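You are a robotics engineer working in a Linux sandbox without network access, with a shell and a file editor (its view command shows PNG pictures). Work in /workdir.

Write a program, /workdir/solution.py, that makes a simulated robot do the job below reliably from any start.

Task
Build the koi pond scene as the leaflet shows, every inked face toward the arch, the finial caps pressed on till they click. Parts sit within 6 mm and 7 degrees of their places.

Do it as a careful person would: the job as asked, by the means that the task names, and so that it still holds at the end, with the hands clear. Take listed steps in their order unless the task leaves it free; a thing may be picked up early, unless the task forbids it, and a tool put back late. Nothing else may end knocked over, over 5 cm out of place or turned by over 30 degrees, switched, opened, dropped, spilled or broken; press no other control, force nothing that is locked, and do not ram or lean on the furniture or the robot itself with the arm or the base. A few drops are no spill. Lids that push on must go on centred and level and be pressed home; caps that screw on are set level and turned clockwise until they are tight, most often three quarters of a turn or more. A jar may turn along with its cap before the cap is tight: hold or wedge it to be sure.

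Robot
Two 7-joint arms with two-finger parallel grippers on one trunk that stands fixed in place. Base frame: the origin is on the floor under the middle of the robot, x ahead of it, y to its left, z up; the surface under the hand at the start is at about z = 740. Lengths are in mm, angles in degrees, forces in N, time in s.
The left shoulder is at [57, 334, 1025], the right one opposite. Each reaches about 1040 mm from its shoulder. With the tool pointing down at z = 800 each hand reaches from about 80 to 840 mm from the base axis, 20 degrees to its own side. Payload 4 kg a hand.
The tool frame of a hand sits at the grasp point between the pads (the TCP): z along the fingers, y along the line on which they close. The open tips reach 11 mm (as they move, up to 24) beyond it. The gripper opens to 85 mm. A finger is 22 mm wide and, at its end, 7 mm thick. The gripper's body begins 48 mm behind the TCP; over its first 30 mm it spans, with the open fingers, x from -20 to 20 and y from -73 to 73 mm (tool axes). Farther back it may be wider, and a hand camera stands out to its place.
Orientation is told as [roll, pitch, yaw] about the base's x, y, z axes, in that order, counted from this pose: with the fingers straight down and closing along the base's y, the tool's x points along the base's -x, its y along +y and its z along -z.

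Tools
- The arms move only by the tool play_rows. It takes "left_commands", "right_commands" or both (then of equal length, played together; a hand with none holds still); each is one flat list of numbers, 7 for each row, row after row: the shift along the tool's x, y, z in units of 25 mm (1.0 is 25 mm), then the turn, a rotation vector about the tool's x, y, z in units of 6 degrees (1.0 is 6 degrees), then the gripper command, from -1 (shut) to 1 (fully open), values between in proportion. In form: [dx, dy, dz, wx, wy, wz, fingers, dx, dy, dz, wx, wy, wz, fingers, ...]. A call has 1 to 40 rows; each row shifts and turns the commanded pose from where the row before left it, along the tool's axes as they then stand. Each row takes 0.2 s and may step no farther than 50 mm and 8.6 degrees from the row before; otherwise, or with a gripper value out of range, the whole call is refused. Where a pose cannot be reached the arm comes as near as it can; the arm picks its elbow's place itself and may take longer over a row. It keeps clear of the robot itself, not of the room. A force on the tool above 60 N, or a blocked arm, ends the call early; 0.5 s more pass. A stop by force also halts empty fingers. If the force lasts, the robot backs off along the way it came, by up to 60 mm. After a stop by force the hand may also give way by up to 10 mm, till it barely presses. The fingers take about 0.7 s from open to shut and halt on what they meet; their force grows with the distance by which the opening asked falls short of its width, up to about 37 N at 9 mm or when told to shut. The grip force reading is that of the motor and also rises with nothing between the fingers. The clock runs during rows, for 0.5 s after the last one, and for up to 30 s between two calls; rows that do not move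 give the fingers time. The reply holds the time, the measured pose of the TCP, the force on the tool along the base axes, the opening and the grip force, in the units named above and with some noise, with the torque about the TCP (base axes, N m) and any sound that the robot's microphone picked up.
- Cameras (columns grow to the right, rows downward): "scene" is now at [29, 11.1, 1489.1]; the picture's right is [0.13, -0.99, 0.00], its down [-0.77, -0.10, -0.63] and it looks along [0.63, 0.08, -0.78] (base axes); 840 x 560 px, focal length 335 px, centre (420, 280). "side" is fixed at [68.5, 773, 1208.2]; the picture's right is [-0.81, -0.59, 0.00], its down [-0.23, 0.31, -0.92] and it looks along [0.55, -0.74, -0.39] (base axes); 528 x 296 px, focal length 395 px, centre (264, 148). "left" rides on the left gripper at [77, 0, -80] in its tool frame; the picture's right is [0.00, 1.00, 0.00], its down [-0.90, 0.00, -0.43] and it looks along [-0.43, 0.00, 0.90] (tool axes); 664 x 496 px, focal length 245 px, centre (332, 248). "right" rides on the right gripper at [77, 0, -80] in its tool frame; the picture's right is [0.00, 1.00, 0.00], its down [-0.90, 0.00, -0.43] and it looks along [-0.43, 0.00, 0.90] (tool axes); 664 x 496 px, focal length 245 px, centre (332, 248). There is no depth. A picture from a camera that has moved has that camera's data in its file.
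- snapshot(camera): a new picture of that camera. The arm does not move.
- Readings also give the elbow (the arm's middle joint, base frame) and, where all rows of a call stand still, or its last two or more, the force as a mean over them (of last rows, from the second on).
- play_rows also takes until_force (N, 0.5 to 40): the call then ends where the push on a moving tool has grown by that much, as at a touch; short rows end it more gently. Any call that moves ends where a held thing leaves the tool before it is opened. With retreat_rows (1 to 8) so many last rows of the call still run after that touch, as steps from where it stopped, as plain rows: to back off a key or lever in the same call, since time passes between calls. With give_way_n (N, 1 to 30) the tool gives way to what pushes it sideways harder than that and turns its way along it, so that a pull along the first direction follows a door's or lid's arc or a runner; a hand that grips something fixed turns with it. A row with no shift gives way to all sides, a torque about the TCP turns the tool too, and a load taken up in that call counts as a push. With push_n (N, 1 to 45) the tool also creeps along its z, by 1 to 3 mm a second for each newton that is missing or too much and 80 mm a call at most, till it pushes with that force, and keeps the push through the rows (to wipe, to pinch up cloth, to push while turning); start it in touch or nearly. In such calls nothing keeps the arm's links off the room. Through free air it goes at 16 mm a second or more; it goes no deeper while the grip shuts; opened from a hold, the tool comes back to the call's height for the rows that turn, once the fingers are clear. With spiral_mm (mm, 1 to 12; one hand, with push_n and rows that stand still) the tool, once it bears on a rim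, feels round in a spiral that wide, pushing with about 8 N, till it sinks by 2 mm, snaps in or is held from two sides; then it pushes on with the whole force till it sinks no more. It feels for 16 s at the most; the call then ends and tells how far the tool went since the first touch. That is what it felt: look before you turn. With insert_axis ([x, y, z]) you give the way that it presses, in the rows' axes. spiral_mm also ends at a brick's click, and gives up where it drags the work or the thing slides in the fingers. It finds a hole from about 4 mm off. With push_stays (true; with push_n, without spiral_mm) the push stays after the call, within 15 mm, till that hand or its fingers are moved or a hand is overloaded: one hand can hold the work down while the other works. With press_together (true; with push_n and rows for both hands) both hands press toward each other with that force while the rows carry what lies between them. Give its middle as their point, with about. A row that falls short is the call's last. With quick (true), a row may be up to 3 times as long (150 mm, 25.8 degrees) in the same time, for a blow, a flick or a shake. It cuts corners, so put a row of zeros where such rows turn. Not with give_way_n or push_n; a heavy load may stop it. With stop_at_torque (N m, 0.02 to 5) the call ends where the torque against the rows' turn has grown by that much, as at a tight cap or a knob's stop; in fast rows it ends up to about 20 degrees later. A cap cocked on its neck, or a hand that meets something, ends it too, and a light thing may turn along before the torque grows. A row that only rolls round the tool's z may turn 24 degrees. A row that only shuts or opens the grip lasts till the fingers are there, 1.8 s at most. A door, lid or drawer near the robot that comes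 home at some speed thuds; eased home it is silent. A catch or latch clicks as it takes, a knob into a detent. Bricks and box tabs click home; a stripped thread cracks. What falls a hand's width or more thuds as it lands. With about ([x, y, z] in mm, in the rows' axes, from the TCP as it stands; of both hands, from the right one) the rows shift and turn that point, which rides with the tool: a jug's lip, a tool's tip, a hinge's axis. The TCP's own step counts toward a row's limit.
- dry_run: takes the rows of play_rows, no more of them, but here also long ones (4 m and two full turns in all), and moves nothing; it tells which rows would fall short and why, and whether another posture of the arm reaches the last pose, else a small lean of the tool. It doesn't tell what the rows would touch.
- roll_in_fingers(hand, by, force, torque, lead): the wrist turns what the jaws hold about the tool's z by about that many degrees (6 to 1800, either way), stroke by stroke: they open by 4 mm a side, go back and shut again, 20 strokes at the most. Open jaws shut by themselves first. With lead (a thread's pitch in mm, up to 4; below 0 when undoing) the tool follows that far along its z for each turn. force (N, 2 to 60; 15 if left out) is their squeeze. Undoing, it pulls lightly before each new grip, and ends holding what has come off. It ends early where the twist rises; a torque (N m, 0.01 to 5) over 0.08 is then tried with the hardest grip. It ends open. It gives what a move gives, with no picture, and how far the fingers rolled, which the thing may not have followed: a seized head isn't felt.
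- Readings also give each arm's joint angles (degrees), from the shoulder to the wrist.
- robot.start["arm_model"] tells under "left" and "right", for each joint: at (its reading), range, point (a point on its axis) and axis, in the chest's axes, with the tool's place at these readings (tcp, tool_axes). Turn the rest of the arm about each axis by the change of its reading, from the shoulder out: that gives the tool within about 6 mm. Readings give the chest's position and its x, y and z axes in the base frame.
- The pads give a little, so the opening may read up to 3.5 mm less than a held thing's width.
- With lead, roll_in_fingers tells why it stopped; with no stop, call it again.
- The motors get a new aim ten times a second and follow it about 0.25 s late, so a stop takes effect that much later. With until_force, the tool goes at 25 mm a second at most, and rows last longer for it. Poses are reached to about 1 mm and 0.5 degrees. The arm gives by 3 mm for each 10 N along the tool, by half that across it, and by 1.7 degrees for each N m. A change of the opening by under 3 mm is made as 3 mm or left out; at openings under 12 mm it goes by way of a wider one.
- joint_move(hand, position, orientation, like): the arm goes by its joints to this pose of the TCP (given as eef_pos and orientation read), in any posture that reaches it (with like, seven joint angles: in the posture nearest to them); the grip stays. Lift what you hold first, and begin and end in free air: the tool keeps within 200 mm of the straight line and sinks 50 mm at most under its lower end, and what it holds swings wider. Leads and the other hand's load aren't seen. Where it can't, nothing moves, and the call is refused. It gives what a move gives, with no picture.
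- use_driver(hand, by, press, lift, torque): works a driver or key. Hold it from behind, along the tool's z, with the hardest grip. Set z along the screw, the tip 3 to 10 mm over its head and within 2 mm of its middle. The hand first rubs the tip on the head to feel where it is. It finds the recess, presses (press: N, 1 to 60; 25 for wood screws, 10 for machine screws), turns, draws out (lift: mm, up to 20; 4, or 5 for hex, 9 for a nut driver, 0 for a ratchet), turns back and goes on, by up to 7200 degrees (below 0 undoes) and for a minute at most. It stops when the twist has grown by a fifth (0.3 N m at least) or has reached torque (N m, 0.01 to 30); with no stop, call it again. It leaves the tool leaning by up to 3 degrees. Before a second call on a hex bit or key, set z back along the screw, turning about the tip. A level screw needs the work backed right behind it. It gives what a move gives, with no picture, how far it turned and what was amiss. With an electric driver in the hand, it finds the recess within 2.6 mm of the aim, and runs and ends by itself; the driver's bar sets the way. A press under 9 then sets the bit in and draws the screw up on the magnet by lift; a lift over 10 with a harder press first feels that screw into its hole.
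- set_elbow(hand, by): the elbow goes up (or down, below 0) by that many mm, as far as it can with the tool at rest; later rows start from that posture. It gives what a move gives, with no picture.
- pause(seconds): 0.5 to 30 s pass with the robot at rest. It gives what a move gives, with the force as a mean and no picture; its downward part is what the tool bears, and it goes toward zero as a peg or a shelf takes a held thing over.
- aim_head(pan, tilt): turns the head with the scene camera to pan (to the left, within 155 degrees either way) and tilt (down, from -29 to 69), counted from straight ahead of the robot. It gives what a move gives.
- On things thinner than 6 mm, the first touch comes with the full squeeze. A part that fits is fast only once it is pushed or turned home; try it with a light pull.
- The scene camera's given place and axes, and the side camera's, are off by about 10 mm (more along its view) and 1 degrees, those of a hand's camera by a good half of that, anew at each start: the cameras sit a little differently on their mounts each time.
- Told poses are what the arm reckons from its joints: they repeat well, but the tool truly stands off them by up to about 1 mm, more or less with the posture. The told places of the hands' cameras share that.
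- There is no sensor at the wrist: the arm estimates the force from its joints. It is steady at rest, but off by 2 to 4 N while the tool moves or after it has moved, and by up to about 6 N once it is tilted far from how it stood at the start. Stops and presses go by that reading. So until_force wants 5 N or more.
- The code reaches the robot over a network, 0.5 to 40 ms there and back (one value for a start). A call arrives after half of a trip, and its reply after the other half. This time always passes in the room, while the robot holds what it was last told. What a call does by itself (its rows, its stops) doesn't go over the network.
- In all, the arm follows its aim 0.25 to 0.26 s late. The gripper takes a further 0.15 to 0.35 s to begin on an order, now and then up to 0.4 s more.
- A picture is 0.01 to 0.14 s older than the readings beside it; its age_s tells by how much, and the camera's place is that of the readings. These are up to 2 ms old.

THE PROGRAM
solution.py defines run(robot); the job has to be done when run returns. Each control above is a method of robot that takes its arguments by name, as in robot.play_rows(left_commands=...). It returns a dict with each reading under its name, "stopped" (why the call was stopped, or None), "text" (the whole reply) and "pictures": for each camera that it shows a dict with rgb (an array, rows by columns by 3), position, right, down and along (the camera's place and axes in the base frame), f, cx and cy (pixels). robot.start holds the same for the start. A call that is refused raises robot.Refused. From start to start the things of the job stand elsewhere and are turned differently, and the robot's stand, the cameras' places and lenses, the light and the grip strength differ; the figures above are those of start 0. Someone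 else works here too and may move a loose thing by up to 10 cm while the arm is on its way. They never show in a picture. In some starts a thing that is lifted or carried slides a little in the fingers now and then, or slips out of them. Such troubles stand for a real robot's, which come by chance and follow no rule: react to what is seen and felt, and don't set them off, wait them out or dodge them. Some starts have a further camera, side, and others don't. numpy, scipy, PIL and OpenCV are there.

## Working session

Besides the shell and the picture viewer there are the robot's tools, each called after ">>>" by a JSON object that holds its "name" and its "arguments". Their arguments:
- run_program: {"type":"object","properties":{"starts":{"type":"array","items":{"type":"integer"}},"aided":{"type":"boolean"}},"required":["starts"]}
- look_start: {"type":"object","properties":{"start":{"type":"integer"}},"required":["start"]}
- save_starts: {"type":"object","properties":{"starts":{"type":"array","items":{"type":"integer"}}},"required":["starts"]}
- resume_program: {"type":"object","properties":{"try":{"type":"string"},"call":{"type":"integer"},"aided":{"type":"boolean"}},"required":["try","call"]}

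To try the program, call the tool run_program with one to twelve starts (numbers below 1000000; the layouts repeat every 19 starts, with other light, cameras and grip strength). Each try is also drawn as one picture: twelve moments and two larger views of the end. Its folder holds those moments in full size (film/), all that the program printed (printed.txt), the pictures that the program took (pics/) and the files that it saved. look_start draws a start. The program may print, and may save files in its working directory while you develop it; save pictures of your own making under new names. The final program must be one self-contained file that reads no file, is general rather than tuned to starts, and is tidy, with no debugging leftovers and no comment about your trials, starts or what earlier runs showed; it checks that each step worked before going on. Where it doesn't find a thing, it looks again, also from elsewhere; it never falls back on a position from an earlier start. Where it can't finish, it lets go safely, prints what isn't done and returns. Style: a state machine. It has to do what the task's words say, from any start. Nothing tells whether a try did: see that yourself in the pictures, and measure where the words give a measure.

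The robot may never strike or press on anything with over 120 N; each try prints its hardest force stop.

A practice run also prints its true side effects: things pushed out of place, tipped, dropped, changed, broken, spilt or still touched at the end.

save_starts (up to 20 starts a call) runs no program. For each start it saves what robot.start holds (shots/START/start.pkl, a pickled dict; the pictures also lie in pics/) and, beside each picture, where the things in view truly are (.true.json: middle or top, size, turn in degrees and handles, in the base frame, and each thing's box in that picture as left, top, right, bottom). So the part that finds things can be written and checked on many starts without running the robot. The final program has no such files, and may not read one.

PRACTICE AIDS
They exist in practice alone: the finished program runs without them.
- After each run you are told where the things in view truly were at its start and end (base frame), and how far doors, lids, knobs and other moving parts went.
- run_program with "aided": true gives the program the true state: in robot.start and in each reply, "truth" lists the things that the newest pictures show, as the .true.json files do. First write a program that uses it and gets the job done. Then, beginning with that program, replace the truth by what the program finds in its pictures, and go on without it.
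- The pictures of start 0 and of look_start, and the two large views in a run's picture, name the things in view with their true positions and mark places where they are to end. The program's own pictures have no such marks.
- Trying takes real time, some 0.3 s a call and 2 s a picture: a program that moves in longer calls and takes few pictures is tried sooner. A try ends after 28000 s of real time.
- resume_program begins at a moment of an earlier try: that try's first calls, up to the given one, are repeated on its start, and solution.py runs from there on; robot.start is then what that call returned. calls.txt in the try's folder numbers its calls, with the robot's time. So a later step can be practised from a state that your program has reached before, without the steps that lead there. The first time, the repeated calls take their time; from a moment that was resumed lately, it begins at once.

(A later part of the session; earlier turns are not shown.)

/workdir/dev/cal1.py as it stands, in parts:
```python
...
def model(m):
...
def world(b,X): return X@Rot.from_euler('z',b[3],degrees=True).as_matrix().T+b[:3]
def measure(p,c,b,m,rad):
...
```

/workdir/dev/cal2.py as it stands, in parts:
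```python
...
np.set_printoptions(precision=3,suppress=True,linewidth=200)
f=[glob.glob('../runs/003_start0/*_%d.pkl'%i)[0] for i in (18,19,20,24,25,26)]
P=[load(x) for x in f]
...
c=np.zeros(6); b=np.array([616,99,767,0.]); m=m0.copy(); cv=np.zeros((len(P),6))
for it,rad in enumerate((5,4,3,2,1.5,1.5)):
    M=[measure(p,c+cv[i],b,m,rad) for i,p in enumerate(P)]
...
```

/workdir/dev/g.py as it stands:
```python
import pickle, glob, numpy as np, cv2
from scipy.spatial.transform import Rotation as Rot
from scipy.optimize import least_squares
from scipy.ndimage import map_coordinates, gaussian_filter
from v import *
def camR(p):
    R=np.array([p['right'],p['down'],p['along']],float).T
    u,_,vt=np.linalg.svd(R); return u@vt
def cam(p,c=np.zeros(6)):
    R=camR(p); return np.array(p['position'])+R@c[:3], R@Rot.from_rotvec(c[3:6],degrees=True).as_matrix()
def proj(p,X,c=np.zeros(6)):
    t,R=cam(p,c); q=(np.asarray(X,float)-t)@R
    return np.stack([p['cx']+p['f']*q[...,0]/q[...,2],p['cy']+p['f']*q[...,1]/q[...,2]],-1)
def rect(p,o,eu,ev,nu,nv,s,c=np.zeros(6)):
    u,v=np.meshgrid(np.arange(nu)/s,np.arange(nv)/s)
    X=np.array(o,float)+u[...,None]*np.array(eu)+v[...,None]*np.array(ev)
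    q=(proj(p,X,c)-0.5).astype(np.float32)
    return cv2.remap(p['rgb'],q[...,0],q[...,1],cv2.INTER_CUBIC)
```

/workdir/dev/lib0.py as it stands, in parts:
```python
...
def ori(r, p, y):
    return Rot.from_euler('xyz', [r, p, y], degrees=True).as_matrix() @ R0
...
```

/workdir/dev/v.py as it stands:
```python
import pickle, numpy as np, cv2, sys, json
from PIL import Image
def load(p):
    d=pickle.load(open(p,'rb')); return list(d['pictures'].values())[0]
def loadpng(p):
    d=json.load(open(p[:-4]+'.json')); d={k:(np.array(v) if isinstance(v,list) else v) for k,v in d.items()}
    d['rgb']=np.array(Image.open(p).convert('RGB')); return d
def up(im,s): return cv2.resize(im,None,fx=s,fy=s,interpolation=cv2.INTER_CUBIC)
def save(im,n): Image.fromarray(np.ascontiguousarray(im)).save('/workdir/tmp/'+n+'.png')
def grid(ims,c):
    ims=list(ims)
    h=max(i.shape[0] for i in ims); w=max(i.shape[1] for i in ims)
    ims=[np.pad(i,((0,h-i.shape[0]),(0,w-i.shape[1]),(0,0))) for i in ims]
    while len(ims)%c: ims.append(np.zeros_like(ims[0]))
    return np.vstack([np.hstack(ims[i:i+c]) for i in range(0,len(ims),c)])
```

View /workdir/tmp/a.png

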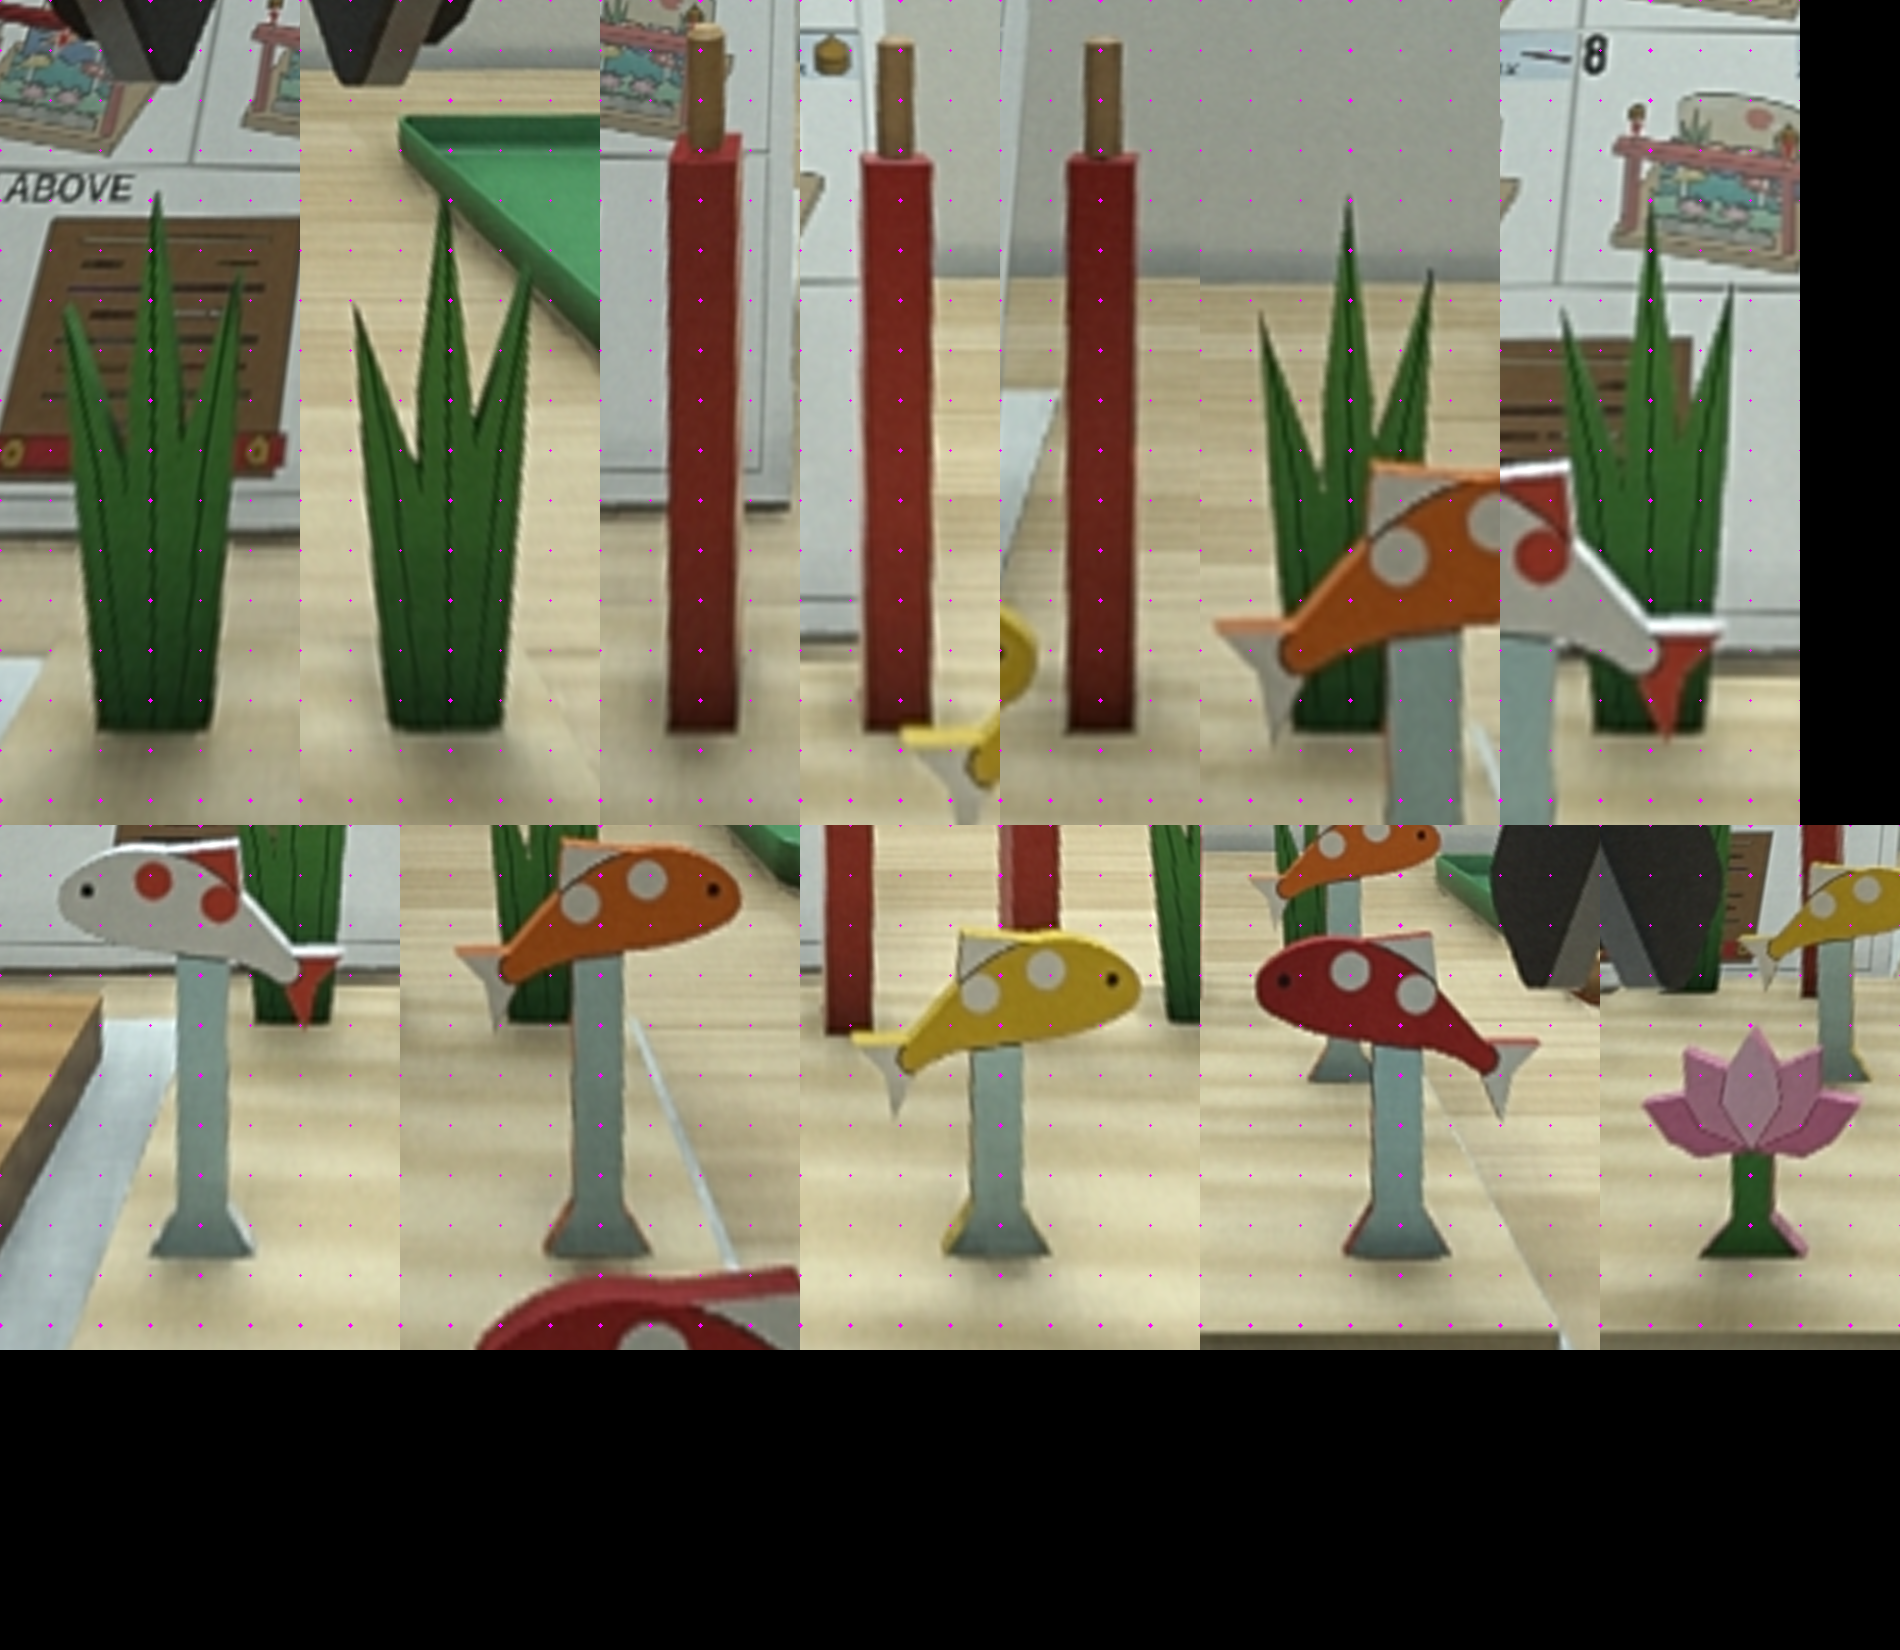

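```bash
cd /workdir/dev; python3 -c "
from g import *
cl=np.array([-1.094,-0.193,0.087,0.157,0.241,0.119])
cr=np.array([-3.048,1.82,1.188,-0.082,0.579,0.304])
L=lambda i: load(glob.glob('../runs/003_start0/*_%02d.pkl'%i)[0])
def box(c,s):
    c=np.array(c,float);s=np.array(s)/2; V=np.array([[i,j,k] for i in(-1,1) for j in (-1,1) for k in (-1,1)])
    return [(c+V[a]*s,c+V[b]*s) for a in range(8) for b in range(a) if abs(V[a]-V[b]).sum()==2]
out=[]
for i,c,crop in ((16,cl,(0,100,330,400)),(16,cl,(330,100,664,400)),(13,cl,(0,60,330,360)),(25,cr,(330,130,664,430))):
    p=L(i); im=up(p['rgb'],3).copy()
    E=box([467.2,99,757],[22,244,16])+box([615.2,99,757.5],[188,230,17])
    for x,h in ((700,139),(640,84),(580,66),(520,50),(460,38)): E+=box([x-.8,354,752+h/2],[3,172,h])
    for a,b in E:
        q=proj(p,np.array([a,b]),c)*3-.5
        if abs(q).max()<1e4: cv2.line(im,tuple((q[0]*16).astype(int)),tuple((q[1]*16).astype(int)),(255,0,255),1,cv2.LINE_AA,4)
    out.append(im[crop[1]*3:crop[3]*3,crop[0]*3:crop[2]*3][::-1,::-1])
save(grid(out,2),'a')
"
```

```text
(no output)
```

View /workdir/tmp/a.png

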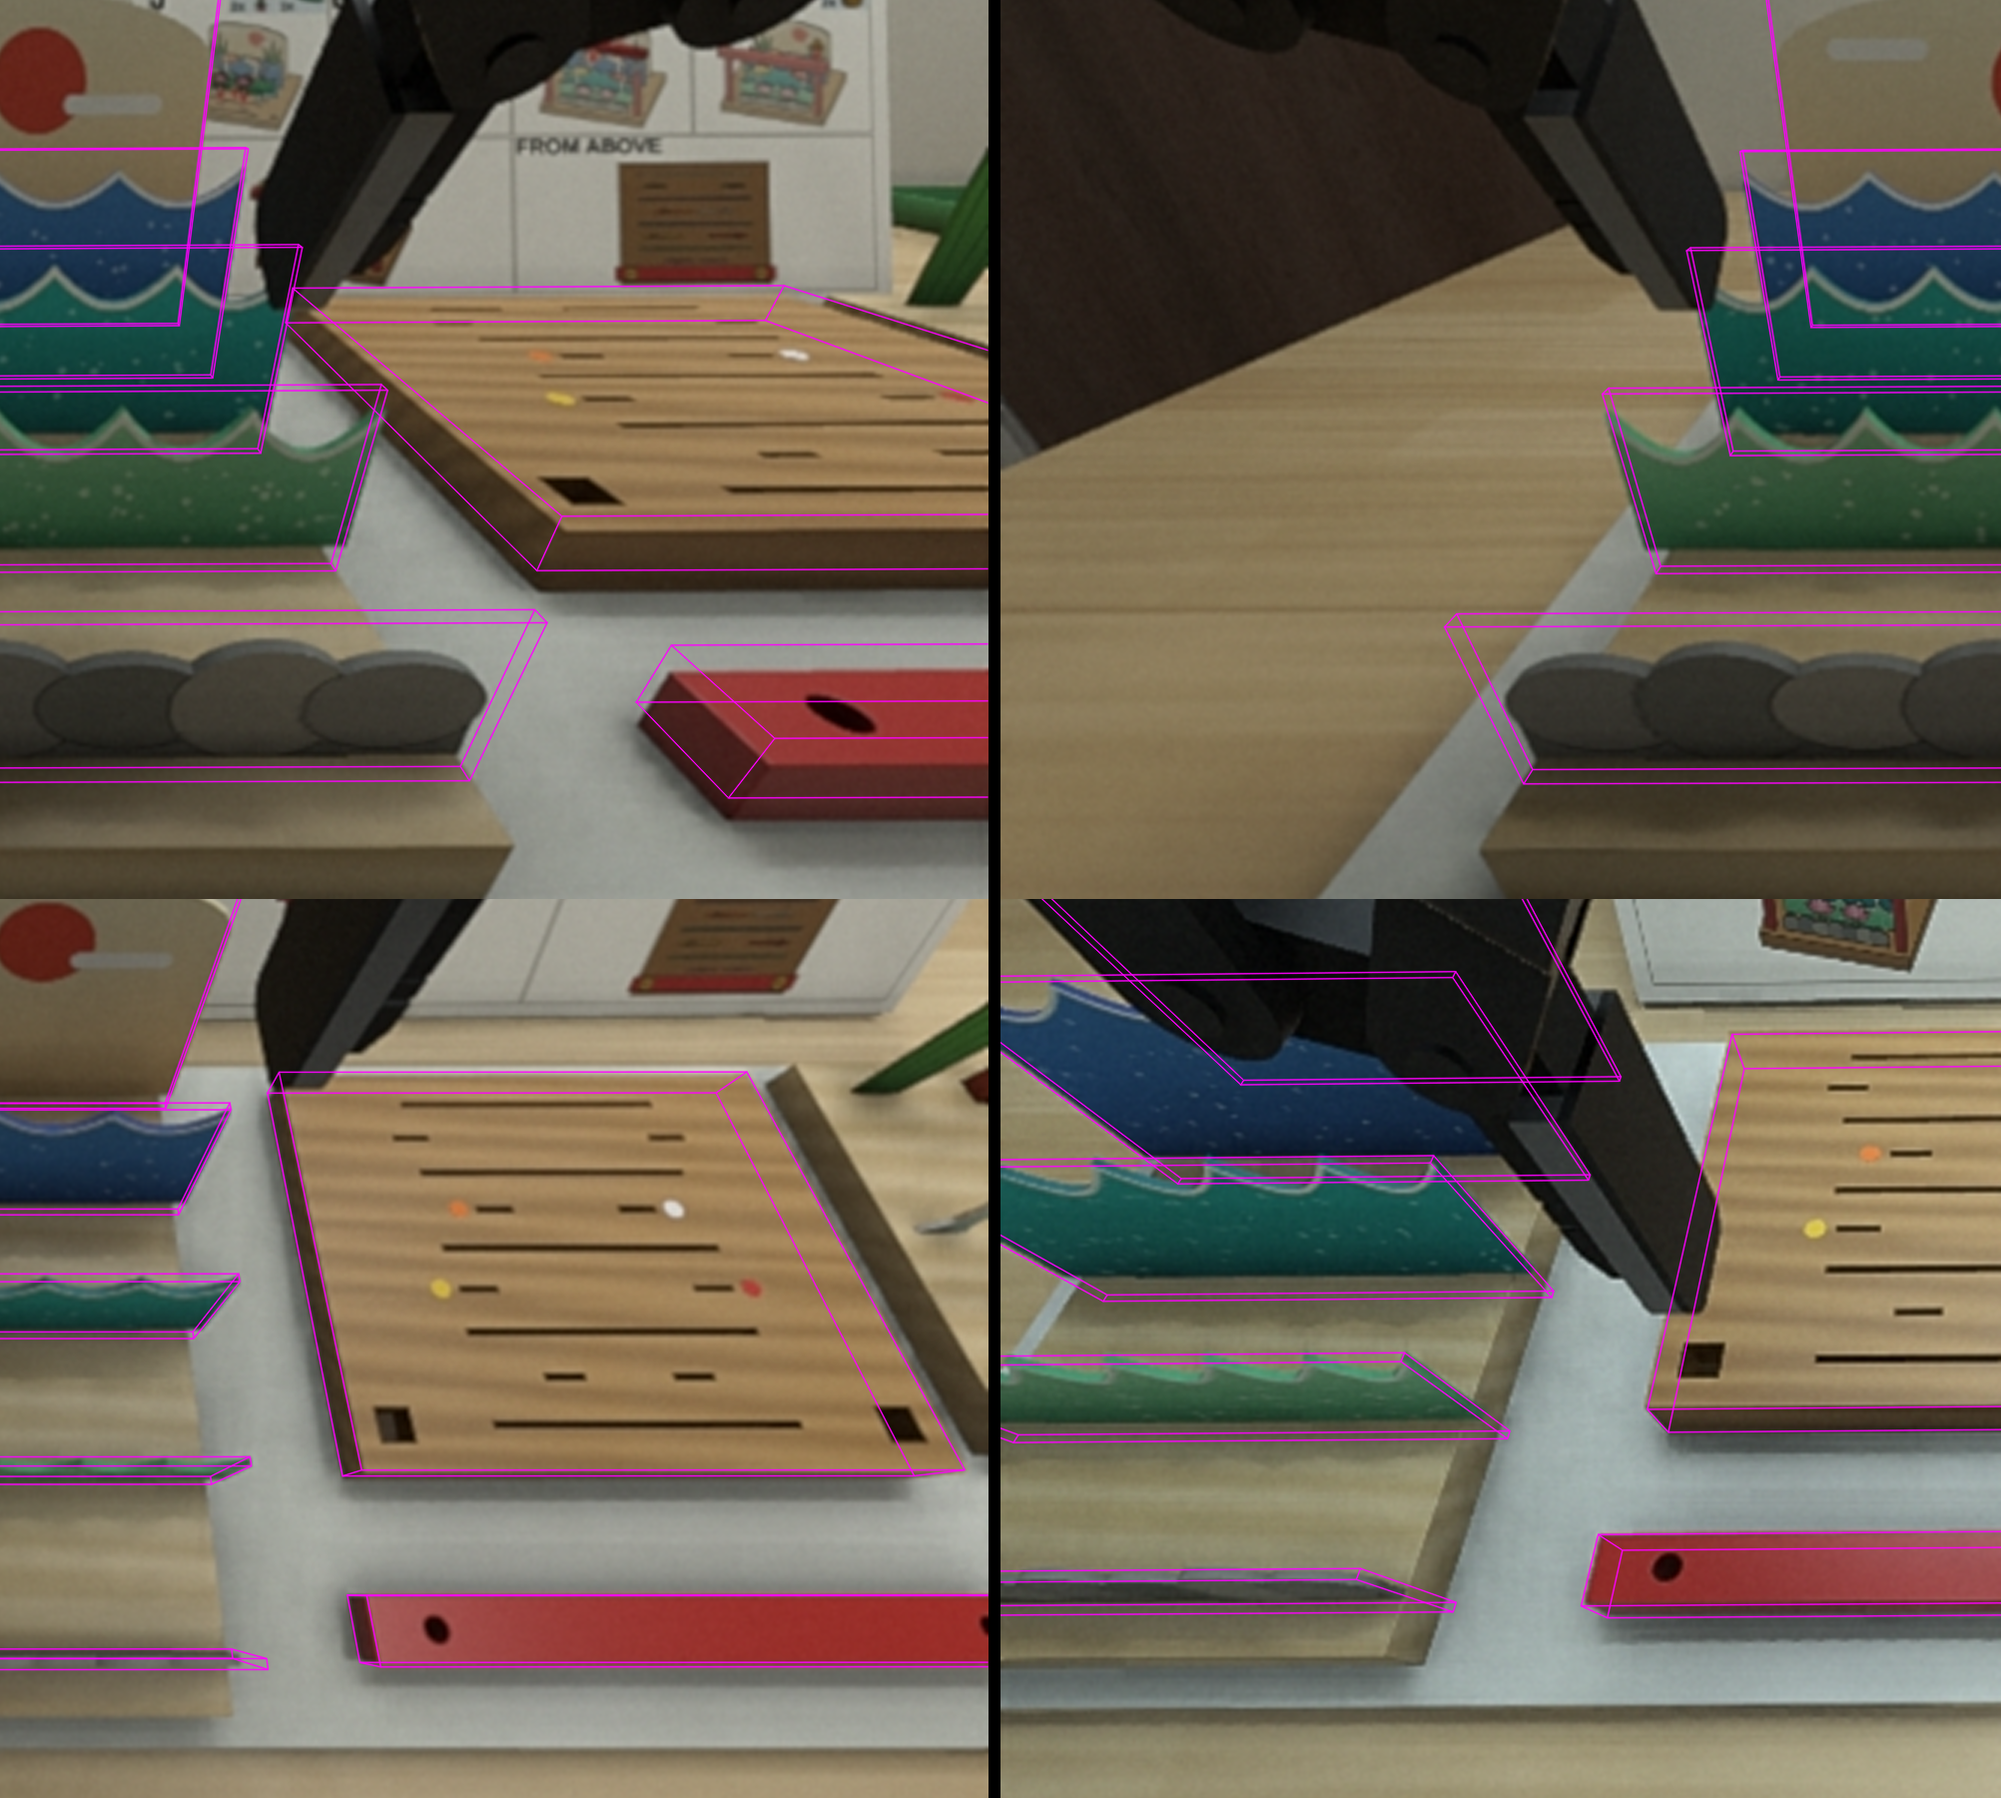

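```bash
cd /workdir/dev; python3 - <<'EOF'
s=open('cal2.py').read()
s=s.replace("(18,19,20,24,25,26)","(0,1,2,3,4,5,6,9,10,11,13,15,16)").replace("*_%d.pkl","*_%02d.pkl")
s=s.replace("for it,rad in","cv[-2:,1]=-4;c[:]=[-1.094,-0.193,0.087,0.157,0.241,0.119]\nfor it,rad in").replace("(5,4,3,2,1.5,1.5)","(3,3,2,1.5,1.5)")
open('cal3.py','w').write(s)
EOF
python3 cal3.py | tail -15; python3 -c "
from g import *
import sys; from lib0 import ori
np.set_printoptions(precision=3,suppress=True,linewidth=200)
for i in (0,1,4,5,11,13,14,15,16,17,18,19,20,25,28):
    d=pickle.load(open(glob.glob('../runs/003_start0/*_%02d.pkl'%i)[0],'rb')); h=list(d['pictures'])[0]; p=d['pictures'][h]; s=d['state']
    R=ori(*s[h+'_orientation']); print(i,h,R.T@(p['position']-np.array(s[h+'_eef_pos'])),Rot.from_matrix(R.T@camR(p)).as_rotvec(degrees=True),p['age_s'])
"
```

```text
[ -0.763   5.769 -12.897   0.126   0.142   0.383] [615.27   98.995 779.941  -0.187] {'pitch': 19.02, 'L': 121.21, 'l': 17.2, 'w': 3.61, 'y1': 60.01, 'y3': 32.0, 'y5': 50.0, 'y7': 26.0, 'yp': 98.99, 'xp': -76.02, 'hs': 14.71, 'bx0': -94.05, 'bx1': 93.83, 'by': 114.9, 'bias': -0.4} [(258, np.float64(0.105)), (253, np.float64(0.107)), (216, np.float64(0.123)), (204, np.float64(0.116)), (146, np.float64(0.112)), (256, np.float64(0.068)), (258, np.float64(0.077)), (258, np.float64(0.127)), (258, np.float64(0.073)), (256, np.float64(0.099)), (244, np.float64(0.158)), (68, np.float64(0.875)), (78, np.float64(0.649))]
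[ -0.827   5.966 -13.269   0.13    0.159   0.329] [615.294  99.013 780.347  -0.142] {'pitch': 19.02, 'L': 121.21, 'l': 17.2, 'w': 3.61, 'y1': 60.01, 'y3': 32.0, 'y5': 50.0, 'y7': 26.0, 'yp': 98.99, 'xp': -76.02, 'hs': 14.71, 'bx0': -94.05, 'bx1': 93.83, 'by': 114.9, 'bias': -0.4} [(258, np.float64(0.105)), (253, np.float64(0.109)), (216, np.float64(0.123)), (204, np.float64(0.116)), (146, np.float64(0.112)), (256, np.float64(0.069)), (258, np.float64(0.077)), (258, np.float64(0.127)), (258, np.float64(0.073)), (256, np.float64(0.099)), (244, np.float64(0.159)), (69, np.float64(0.802)), (84, np.float64(0.52))]
[[-0.063 -0.219  0.03   0.035  0.004  0.106]
 [ 0.077 -3.502 -0.773  0.15   0.043 -0.034]
 [-0.054 -2.491 -0.677  0.051  0.031  0.036]
 [-0.229  0.59   0.312  0.037 -0.04   0.155]
 [-0.764  2.08   1.664 -0.006 -0.027  0.14 ]
 [-0.289  0.166  0.5    0.04  -0.069  0.047]
 [ 0.64  -0.183  0.079  0.069 -0.013 -0.215]
 [ 0.262  0.452 -0.015 -0.067  0.108 -0.058]
 [ 0.272  0.046  0.145 -0.268  0.008 -0.067]
 [-0.134  0.136 -0.073 -0.28  -0.133 -0.101]
 [ 0.259  0.72   0.013 -0.174  0.15  -0.046]
 [ 0.204 -0.326 -0.081  0.036  0.06   0.002]
 [-0.274 -0.488 -3.445 -0.544 -0.164  0.034]]
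0 left [ 76.664  -0.57  -78.933] [-19.877 -20.16   88.373] 0.042
1 left [ 76.346  -0.712 -78.622] [-19.987 -20.054  88.399] 0.031
4 left [ 76.937  -0.563 -78.644] [-19.911 -20.094  88.352] 0.028
5 left [ 76.438  -0.075 -79.   ] [-20.044 -20.12   88.381] 0.042
11 left [ 77.477   0.041 -78.63 ] [-19.854 -19.922  88.414] 0.045
13 left [ 76.463  -0.737 -78.732] [-19.918 -20.126  88.353] 0.044
14 left [ 77.454  -0.494 -78.895] [-19.918 -20.134  88.304] 0.024
15 left [ 77.39   -0.913 -78.478] [-19.908 -20.052  88.363] 0.045
16 left [ 77.673  -0.105 -78.706] [-19.932 -20.096  88.349] 0.024
17 left [ 77.293  -0.706 -78.592] [-19.871 -20.1    88.364] 0.045
18 right [ 76.94    0.06  -80.066] [-19.989 -20.1    88.359] 0.03
19 right [ 77.12    0.359 -80.136] [-19.881 -20.114  88.335] 0.026
20 right [ 77.139   0.519 -79.858] [-19.953 -20.109  88.359] 0.015
25 right [ 76.805   0.418 -80.102] [-19.925 -20.052  88.355] 0.026
28 right [ 76.971   0.692 -80.05 ] [-19.966 -20.136  88.442] 0.031
```

```bash
cd /workdir/dev; python3 -c "
from g import *
np.set_printoptions(precision=3,suppress=True,linewidth=200)
cl=np.array([-1.094,-0.193,0.087,0.157,0.241,0.119])
L=lambda i: load(glob.glob('../runs/003_start0/*_%02d.pkl'%i)[0])
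p=L(16)
q=np.array([(541,356),(795,355),(561,399),(958,398),(582,491),(842,714),(566,530),(766,765),(675,674),(735,820),(541,591)],float); q=np.c_[330-q[:,0]/3,400-q[:,1]/3]
X=np.array([(635,148,766),(635,52,766),(597,166,766),(597,34,766),(540,199,766),(468,199,765),(522,215,766),(457,222,765),(479,222,765),(457,222,749),(522,215,749)],float)
print(proj(p,X,cl)-q)
r=least_squares(lambda c:(proj(p,X,c)-q).ravel(),cl); print(r.x,r.fun)
print(cam(p,r.x)[0]-cam(p,cl)[0])
for i in (13,14,15,16,17):
    d=pickle.load(open(glob.glob('../runs/003_start0/*_%02d.pkl'%i)[0],'rb')); print(d['state']['left_eef_pos'],d['state']['left_orientation'],d['state']['left_wrist_force'],d['pictures']['left']['position'])
"
```

```text
[[ 1.831  3.375]
 [ 2.206  3.453]
 [ 2.258  3.769]
 [ 3.135  4.056]
 [ 3.451  4.763]
 [ 1.836  9.53 ]
 [ 3.161  5.008]
 [ 0.085  9.907]
 [ 3.667 10.343]
 [ 4.923  8.378]
 [ 3.06   7.231]]
[ 1.754  7.91  -1.52   0.855  0.382  0.372] [-0.712  0.014 -0.369  0.485 -0.399 -0.498  0.545  0.381  0.578 -1.317 -0.538  0.326  0.159 -1.819 -2.551 -0.057  0.719  1.587  2.381 -0.386  0.185  1.023]
[2.623 2.831 7.84 ]
[558.8, 355.8, 978.7] [-0.1, -0.1, 0.0] [-0.2, -0.4, 0.4] [ 482.2  355.2 1057.3]
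[641.0, 354.9, 930.4] [0.2, -35.0, -0.3] [-0.7, -0.3, 1.2] [532.3 354.7 950.6]
[559.2, 354.5, 880.2] [-0.4, -35.0, 0.6] [-0.4, -0.4, -0.6] [450.8 353.  900.1]
[480.5, 354.7, 849.6] [0.2, -34.8, -0.2] [-1.3, -0.8, 0.0] [371.8 354.7 869.9]
[420.0, 355.0, 830.3] [0.2, -25.2, -0.1] [-0.6, 0.8, -0.3] [316.6 354.2 868.5]
```

```bash
cd /workdir/dev; python3 -c "
from g import *
cl=np.array([-1.094,-0.193,0.087,0.157,0.241,0.119])
cr=np.array([-3.048,1.82,1.188,-0.082,0.579,0.304])
L=lambda i: load(glob.glob('../runs/003_start0/*_%02d.pkl'%i)[0])
P=[(load('../runs/002_start0/%s.pkl'%n),cl) for n in ('leaf0','leaf1','leaf3','leaf4','base0','base1')]+[(L(i),cl) for i in (13,14,15,16,17)]+[(L(i),cr) for i in (18,19,20,22,23)]
out=[]
for p,c in P:
    im=rect(p,[740,230,766],[0,-1,0],[-1,0,0],455,455,1.75,c).copy()
    for r in range(9): 
        for y in (-60,60): cv2.circle(im,(int((230-99-y)*1.75),int((740-691.2+19*r)*1.75)),2,(255,0,255),-1)
    out.append(im)
save(grid(out,4),'a')
"
```

```text
(no output)
```

View /workdir/tmp/a.png

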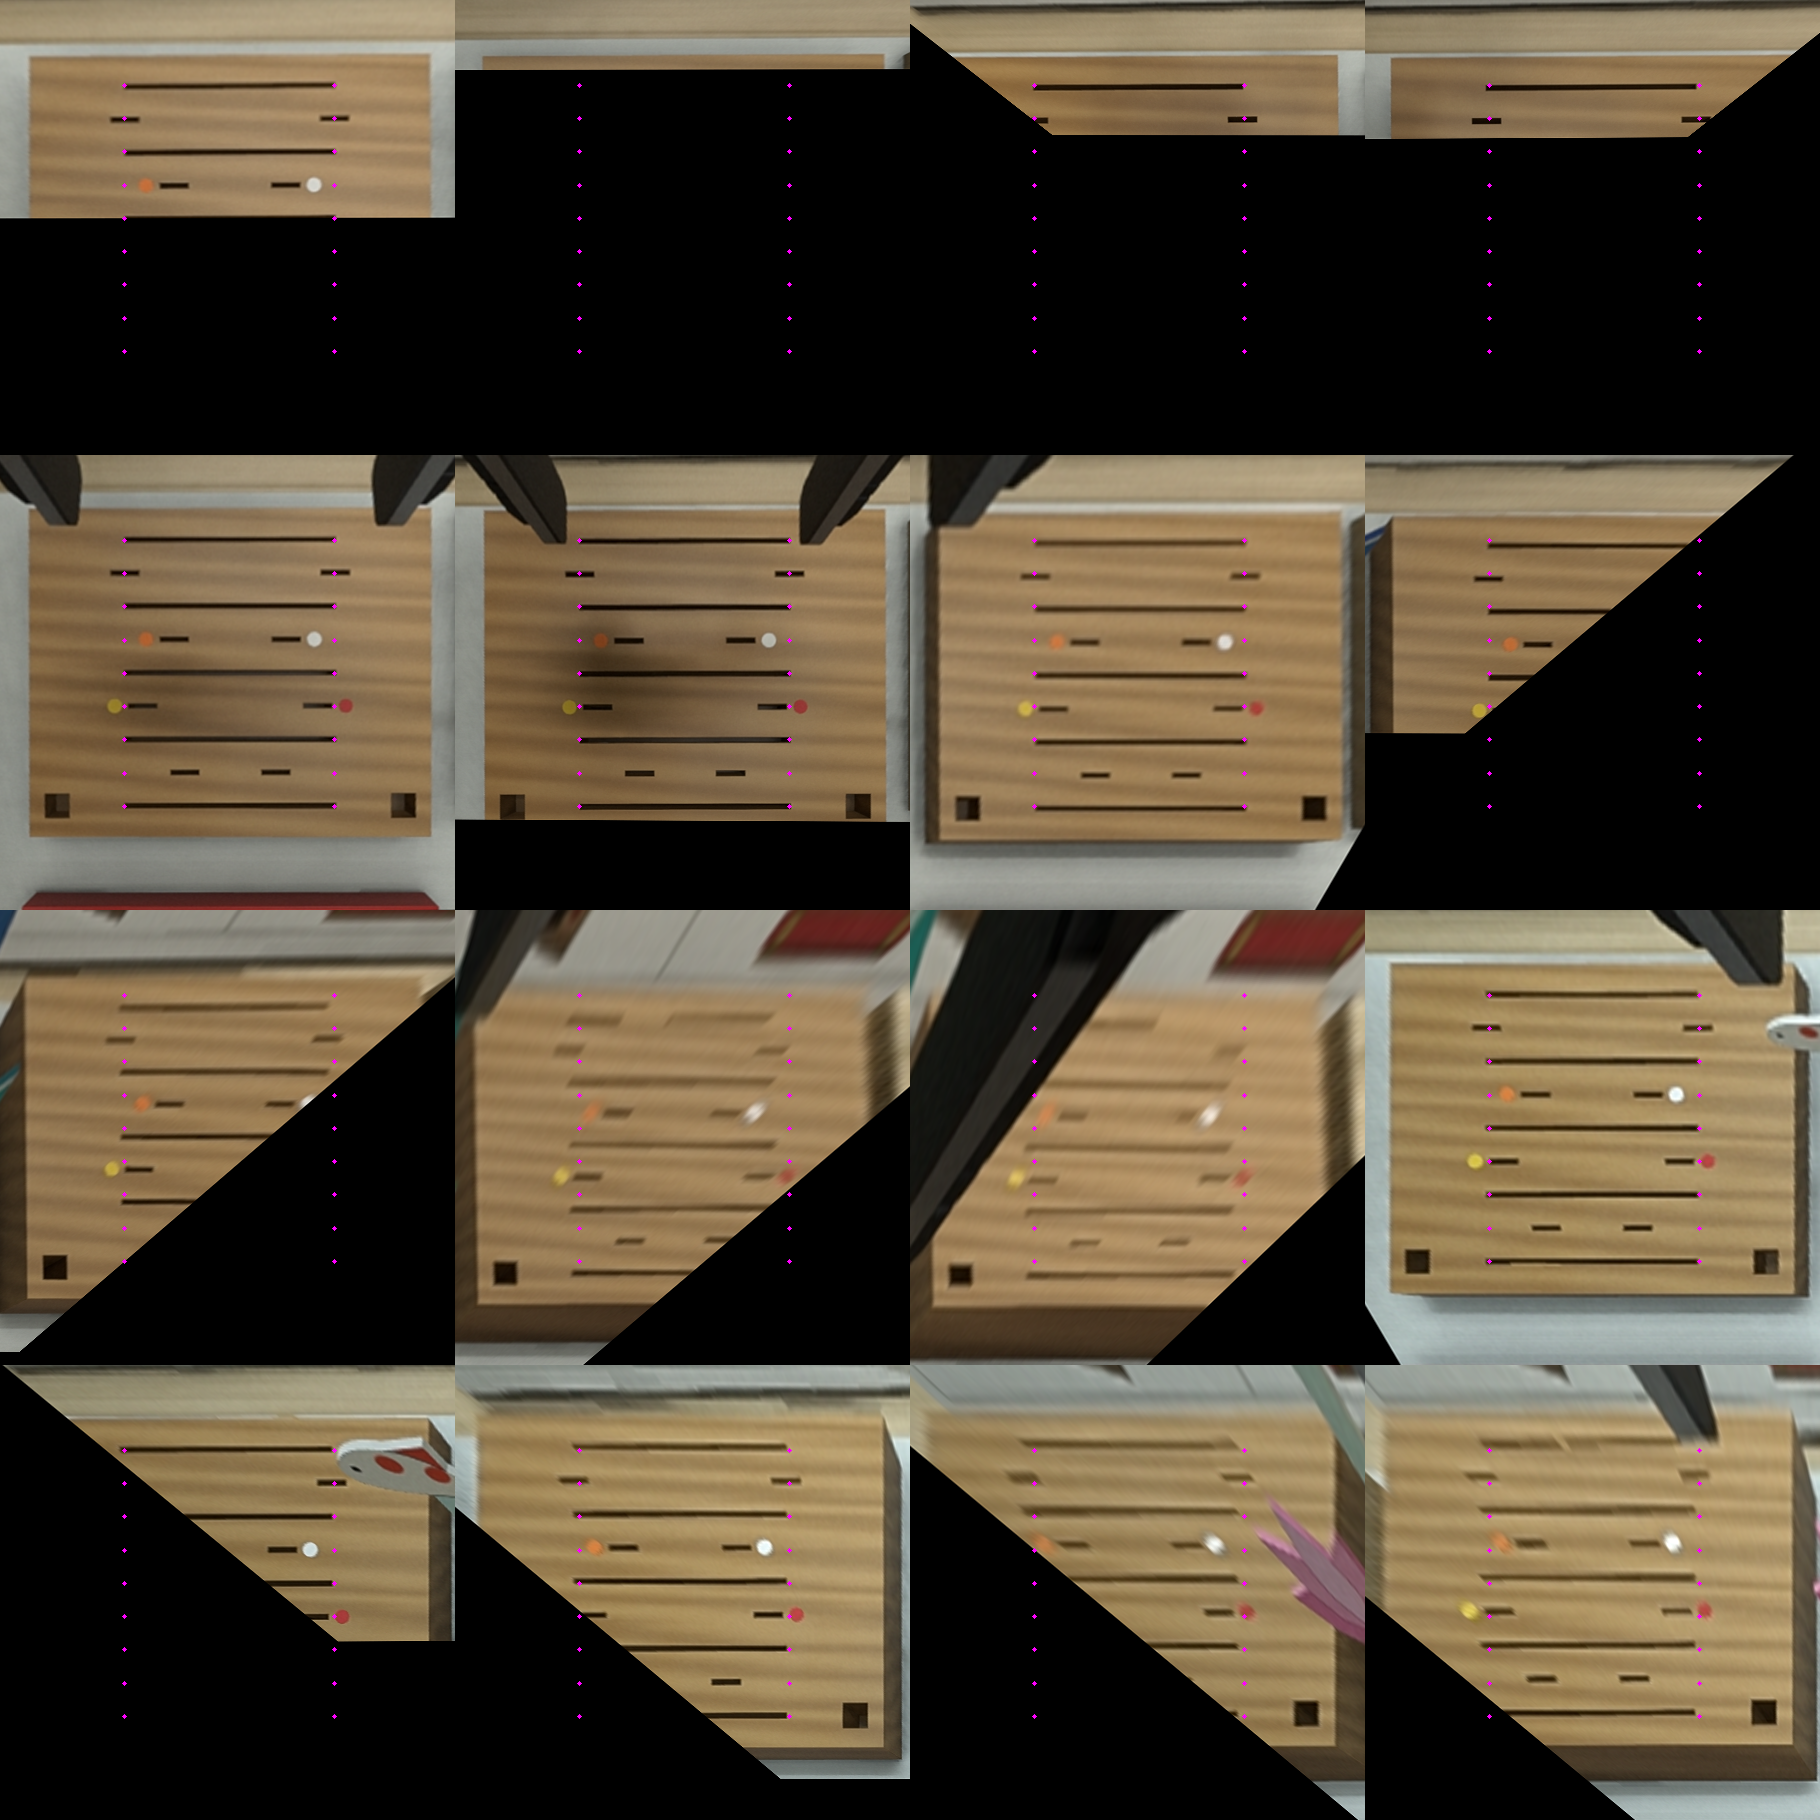

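```bash
cd /workdir/dev; cat > cal4.py <<'EOF'
from g import *
from lib0 import ori
import re
exec(open('cal1.py').read().split('c=np.zeros(6); b=')[0].split('# model params')[1])
np.set_printoptions(precision=2,suppress=True,linewidth=200)
m=np.array([19,121.2,17.2,3.7,60,32,50,26,99,-76,14.8,-94,94,115,-.45])
AM=pickle.load(open('../shots/0/start.pkl','rb'))['arm_model']
def fk(M,q):
    R=np.eye(3);t=np.zeros(3);ax=[];pt=[]
    for i in range(7):
        a=np.array(M['axis'][i]);a=a/np.linalg.norm(a);p=np.array(M['point'][i])
        ax.append(R@a);pt.append(R@p+t)
        Ri=Rot.from_rotvec(a*np.radians(q[i]-M['at'][i])).as_matrix(); t=t+R@(p-Ri@p); R=R@Ri
    return R@np.array(M['tcp'])+t+[0,0,1024.8],R@np.array(M['tool_axes']).T,np.array(ax),np.array(pt)+[0,0,1024.8]
V=[]
for i in (0,1,2,3,4,5,6,9,10,11,12,13,14,15,16,17):
    d=pickle.load(open(glob.glob('../runs/003_start0/*_%02d.pkl'%i)[0],'rb')); V.append((i,d['pictures']['left'],d['state']['left_joint angles'],d['state']))
for n,q in (('leaf0',[1.4, 26.7, -45.5, 93.8, 61.6, 48.9, 105.8]),('leaf3',[17.4, 50.6, -29.4, 86.2, 92.0, 41.4, 77.7]),('leaf4',[2.6, 44.1, -27.2, 100.3, 106.1, 30.2, 69.0]),('base0',[10.5, 70.3, -50.1, 27.1, 41.0, 100.3, 148.3])):
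    V.append((n,load('../runs/002_start0/%s.pkl'%n),q,None))
cl=np.array([-1.094,-0.193,0.087,0.157,0.241,0.119]); b=np.array([615.2,99,766,.08])
MM=[]
for i,p,q,s in V:
    c=cl.copy()
    if i in (14,15,16,17): c[:3]+=camR(p).T@[0,0,1.5 if i==14 else 4]
    for rad in (2.5,2,2,1.5,1.5,1.5):
        ok,qq,n,K=measure(p,c,b,m,rad); X=world(b,model(m)[0])
        f=lambda c:np.r_[(((proj(p,X,c)-qq)*n).sum(1)+m[-1]*(K==0))[ok]/.15,(c-cl)/[5,5,5,1,1,1]]
        c=least_squares(f,c,loss='soft_l1').x
    MM.append((ok,qq,n,K))
    t0,R0=cam(p,cl);t1,R1=cam(p,c)
    print(i,ok.sum(),round(np.median(abs(f(c)))*.15,2),t1-t0,Rot.from_matrix(R1@R0.T).as_rotvec(degrees=True),np.array(q), fk(AM['left'],q)[0]-s['left_eef_pos'] if s else '')
X0=model(m)[0]
def res(z,mode):
    c,b,dq,g=z[:6],z[6:10],z[10:17],z[17:24]; X=world(b,X0); r=[]
    for (i,p,q,s),(ok,qq,n,K) in zip(V,MM):
        t,R=cam(p,c); tcp,_,ax,pt=fk(AM['left'],q)
        mass=[(pt[2],2.5),(pt[3],1.2),(pt[4],1),(pt[5],.7),(pt[6],.5),((pt[6]+tcp)/2,1.2)]
        tau=np.array([sum(np.cross(x-pt[j],[0,0,-9.8e-3*w])@ax[j] for k,(x,w) in enumerate(mass) if k+2>j) for j in range(7)])
        d=np.radians(dq*(mode&1)+g*tau/10*(mode>>1&1))
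        w=d@ax; t=t+(d[:,None]*np.cross(ax,t-pt)).sum(0); R=Rot.from_rotvec(w).as_matrix()@R
        u=(X-t)@R; u=np.array([p['cx'],p['cy']])+p['f']*u[:,:2]/u[:,2:]
        r.append((((u-qq)*n).sum(1)+m[-1]*(K==0))[ok]/.15)
    return r
for mode in (0,1,2,3):
    z=least_squares(lambda z:np.concatenate(res(z,mode)+[z[10:]/.5]),np.r_[cl,b,np.zeros(14)],loss='soft_l1').x
    print(mode,z,np.array([np.median(abs(r))*.15 for r in res(z,mode)]))
EOF
python3 cal4.py
```

```text
0 258 0.12 [-0.13 -0.14  0.28] [ 0.09  0.08 -0.1 ] [  3.6  52.8 -49.4  55.7  37.4  84.8 137.2] [0.17 0.45 0.15]
1 253 0.12 [0.04 0.15 0.01] [-0.    0.15  0.04] [ 10.5  71.9 -45.9  28.9  35.6 100.3 148.8] [ 0.02  0.68 -0.5 ]
2 217 0.12 [ 0.1  -0.21  0.15] [ 0.05  0.07 -0.02] [  8.6  66.3 -48.3  50.6  37.2  84.9 136.5] [ 0.11 -0.36  0.41]
3 204 0.12 [ 0.35 -0.11  0.39] [ 0.02  0.07 -0.19] [ -3.5  56.4 -47.5  75.3  42.3  65.8 132. ] [-0.05  0.5  -0.51]
4 147 0.11 [ 0.11 -0.68  0.02] [ 0.12  0.06 -0.13] [  2.9  58.1 -43.9  69.1  47.9  61.2 128.9] [ 0.17  0.9  -0.64]
5 256 0.07 [ 0.19 -0.4   0.03] [ 0.    0.11 -0.08] [ -0.6  57.  -61.6  60.3  47.6  85.6 175.4] [ 0.15  0.6  -0.28]
6 258 0.07 [0.55 0.69 0.2 ] [-0.02  0.18  0.19] [   0.1   81.6 -114.3   61.    94.6  115.   175.1] [-0.07 -0.05  0.02]
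9 258 0.13 [0.39 0.17 0.63] [ 0.09 -0.05  0.1 ] [ -2.4  67.5 -89.3  57.6  70.3 101.5 123. ] [-0.42 -0.5  -0.54]
10 258 0.08 [-0.16  0.01  0.2 ] [ 0.21 -0.19  0.07] [ -4.1  66.3 -84.6  62.6  66.5  96.2  76.6] [0.38 0.23 0.16]
11 256 0.11 [-0.13 -0.17  0.43] [ 0.32 -0.19  0.03] [ -7.4  65.6 -79.1  67.6  63.2  89.7  31.8] [0.17 0.03 0.08]
12 258 0.12 [0.11 0.28 0.41] [ 0.06 -0.05  0.09] [ -3.3  66.9 -89.6  60.6  69.6 100.9 121. ] [-0.51 -0.18  0.2 ]
13 244 0.15 [-0.59  0.12  0.42] [ 0.1  -0.21  0.1 ] [-39.   63.1 -97.3  79.2  64.4 101.1 135.5] [ 0.15 -0.19 -0.2 ]
14 60 0.09 [ -6.57 -12.82  -0.13] [ 1.43 -1.59  1.37] [-48.5  67.7 -94.9 107.7  98.8  71.2 114.6] [-0.3  -0.06 -0.69]
15 132 0.33 [0.63 1.16 2.71] [ 0.23 -0.25  0.06] [-53.1  69.6 -93.4 125.6 106.2  72.   99.5] [-0.11 -0.33 -0.3 ]
16 183 0.53 [3.42 0.28 0.02] [-0.09 -0.57 -0.37] [-55.1  70.5 -92.5 140.8 111.5  75.9  86.9] [0.41 0.24 0.37]
17 172 0.58 [-2.14  0.8   2.94] [ 0.15 -0.35  0.29] [-55.9  68.4 -93.7 143.1  99.9  74.8  87.4] [-0.07 -0.18 -0.37]
leaf0 104 0.08 [-1.81  0.    0.33] [ 0.14 -0.24 -0.25] [  1.4  26.7 -45.5  93.8  61.6  48.9 105.8] 
leaf3 43 0.09 [-2.46  0.82 -3.43] [ 0.05 -1.78 -0.2 ] [ 17.4  50.6 -29.4  86.2  92.   41.4  77.7] 
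leaf4 49 0.08 [-0.63 -2.05  0.16] [ 0.27 -0.56 -0.14] [  2.6  44.1 -27.2 100.3 106.1  30.2  69. ] 
base0 256 0.15 [-0.25  0.09  0.04] [0.04 0.13 0.02] [ 10.5  70.3 -50.1  27.1  41.  100.3 148.3] 
0 [ -1.71  -1.14   0.96  -0.     0.3   -0.26 615.36  98.13 764.47   0.48   0.     0.     0.     0.     0.     0.     0.     0.     0.     0.     0.     0.     0.     0.  ] [0.57 0.32 0.74 0.37 0.45 0.21 0.47 0.47 0.21 0.13 0.24 0.9  0.58 0.44 1.24 1.11 1.4  0.51 1.59 0.54]
1 [  5.83   1.42  -0.62   0.14  -2.06   4.64 619.58 109.82 767.73   1.1   -1.05   0.05  -0.25  -0.08   0.26   0.34  -5.09   0.     0.     0.     0.     0.     0.     0.  ] [0.13 0.14 0.16 0.13 0.19 0.14 0.08 0.23 0.14 0.13 0.18 0.18 0.09 0.34 0.58 0.58 0.18 0.22 0.17 0.15]
2 [ -2.15  -0.     0.97   0.21   0.37  -0.02 614.08  98.87 762.26   0.23  -0.    -0.     0.     0.     0.     0.    -0.     0.     0.07   0.12   0.18  -0.44  -0.01  -0.  ] [0.21 0.22 0.41 0.2  0.34 0.22 0.2  0.25 0.14 0.13 0.19 0.28 0.38 0.29 0.48 0.54 0.51 0.39 0.51 0.43]
3 [  5.72   1.62  -0.92   0.14  -2.01   4.5  622.65 117.48 768.2    1.89  -1.81   0.04  -0.22  -0.09   0.26   0.37  -4.95   0.     0.    -0.03   0.    -0.18  -0.13   0.  ] [0.13 0.13 0.15 0.13 0.19 0.13 0.08 0.24 0.15 0.13 0.18 0.18 0.11 0.35 0.58 0.59 0.15 0.19 0.16 0.16]
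```

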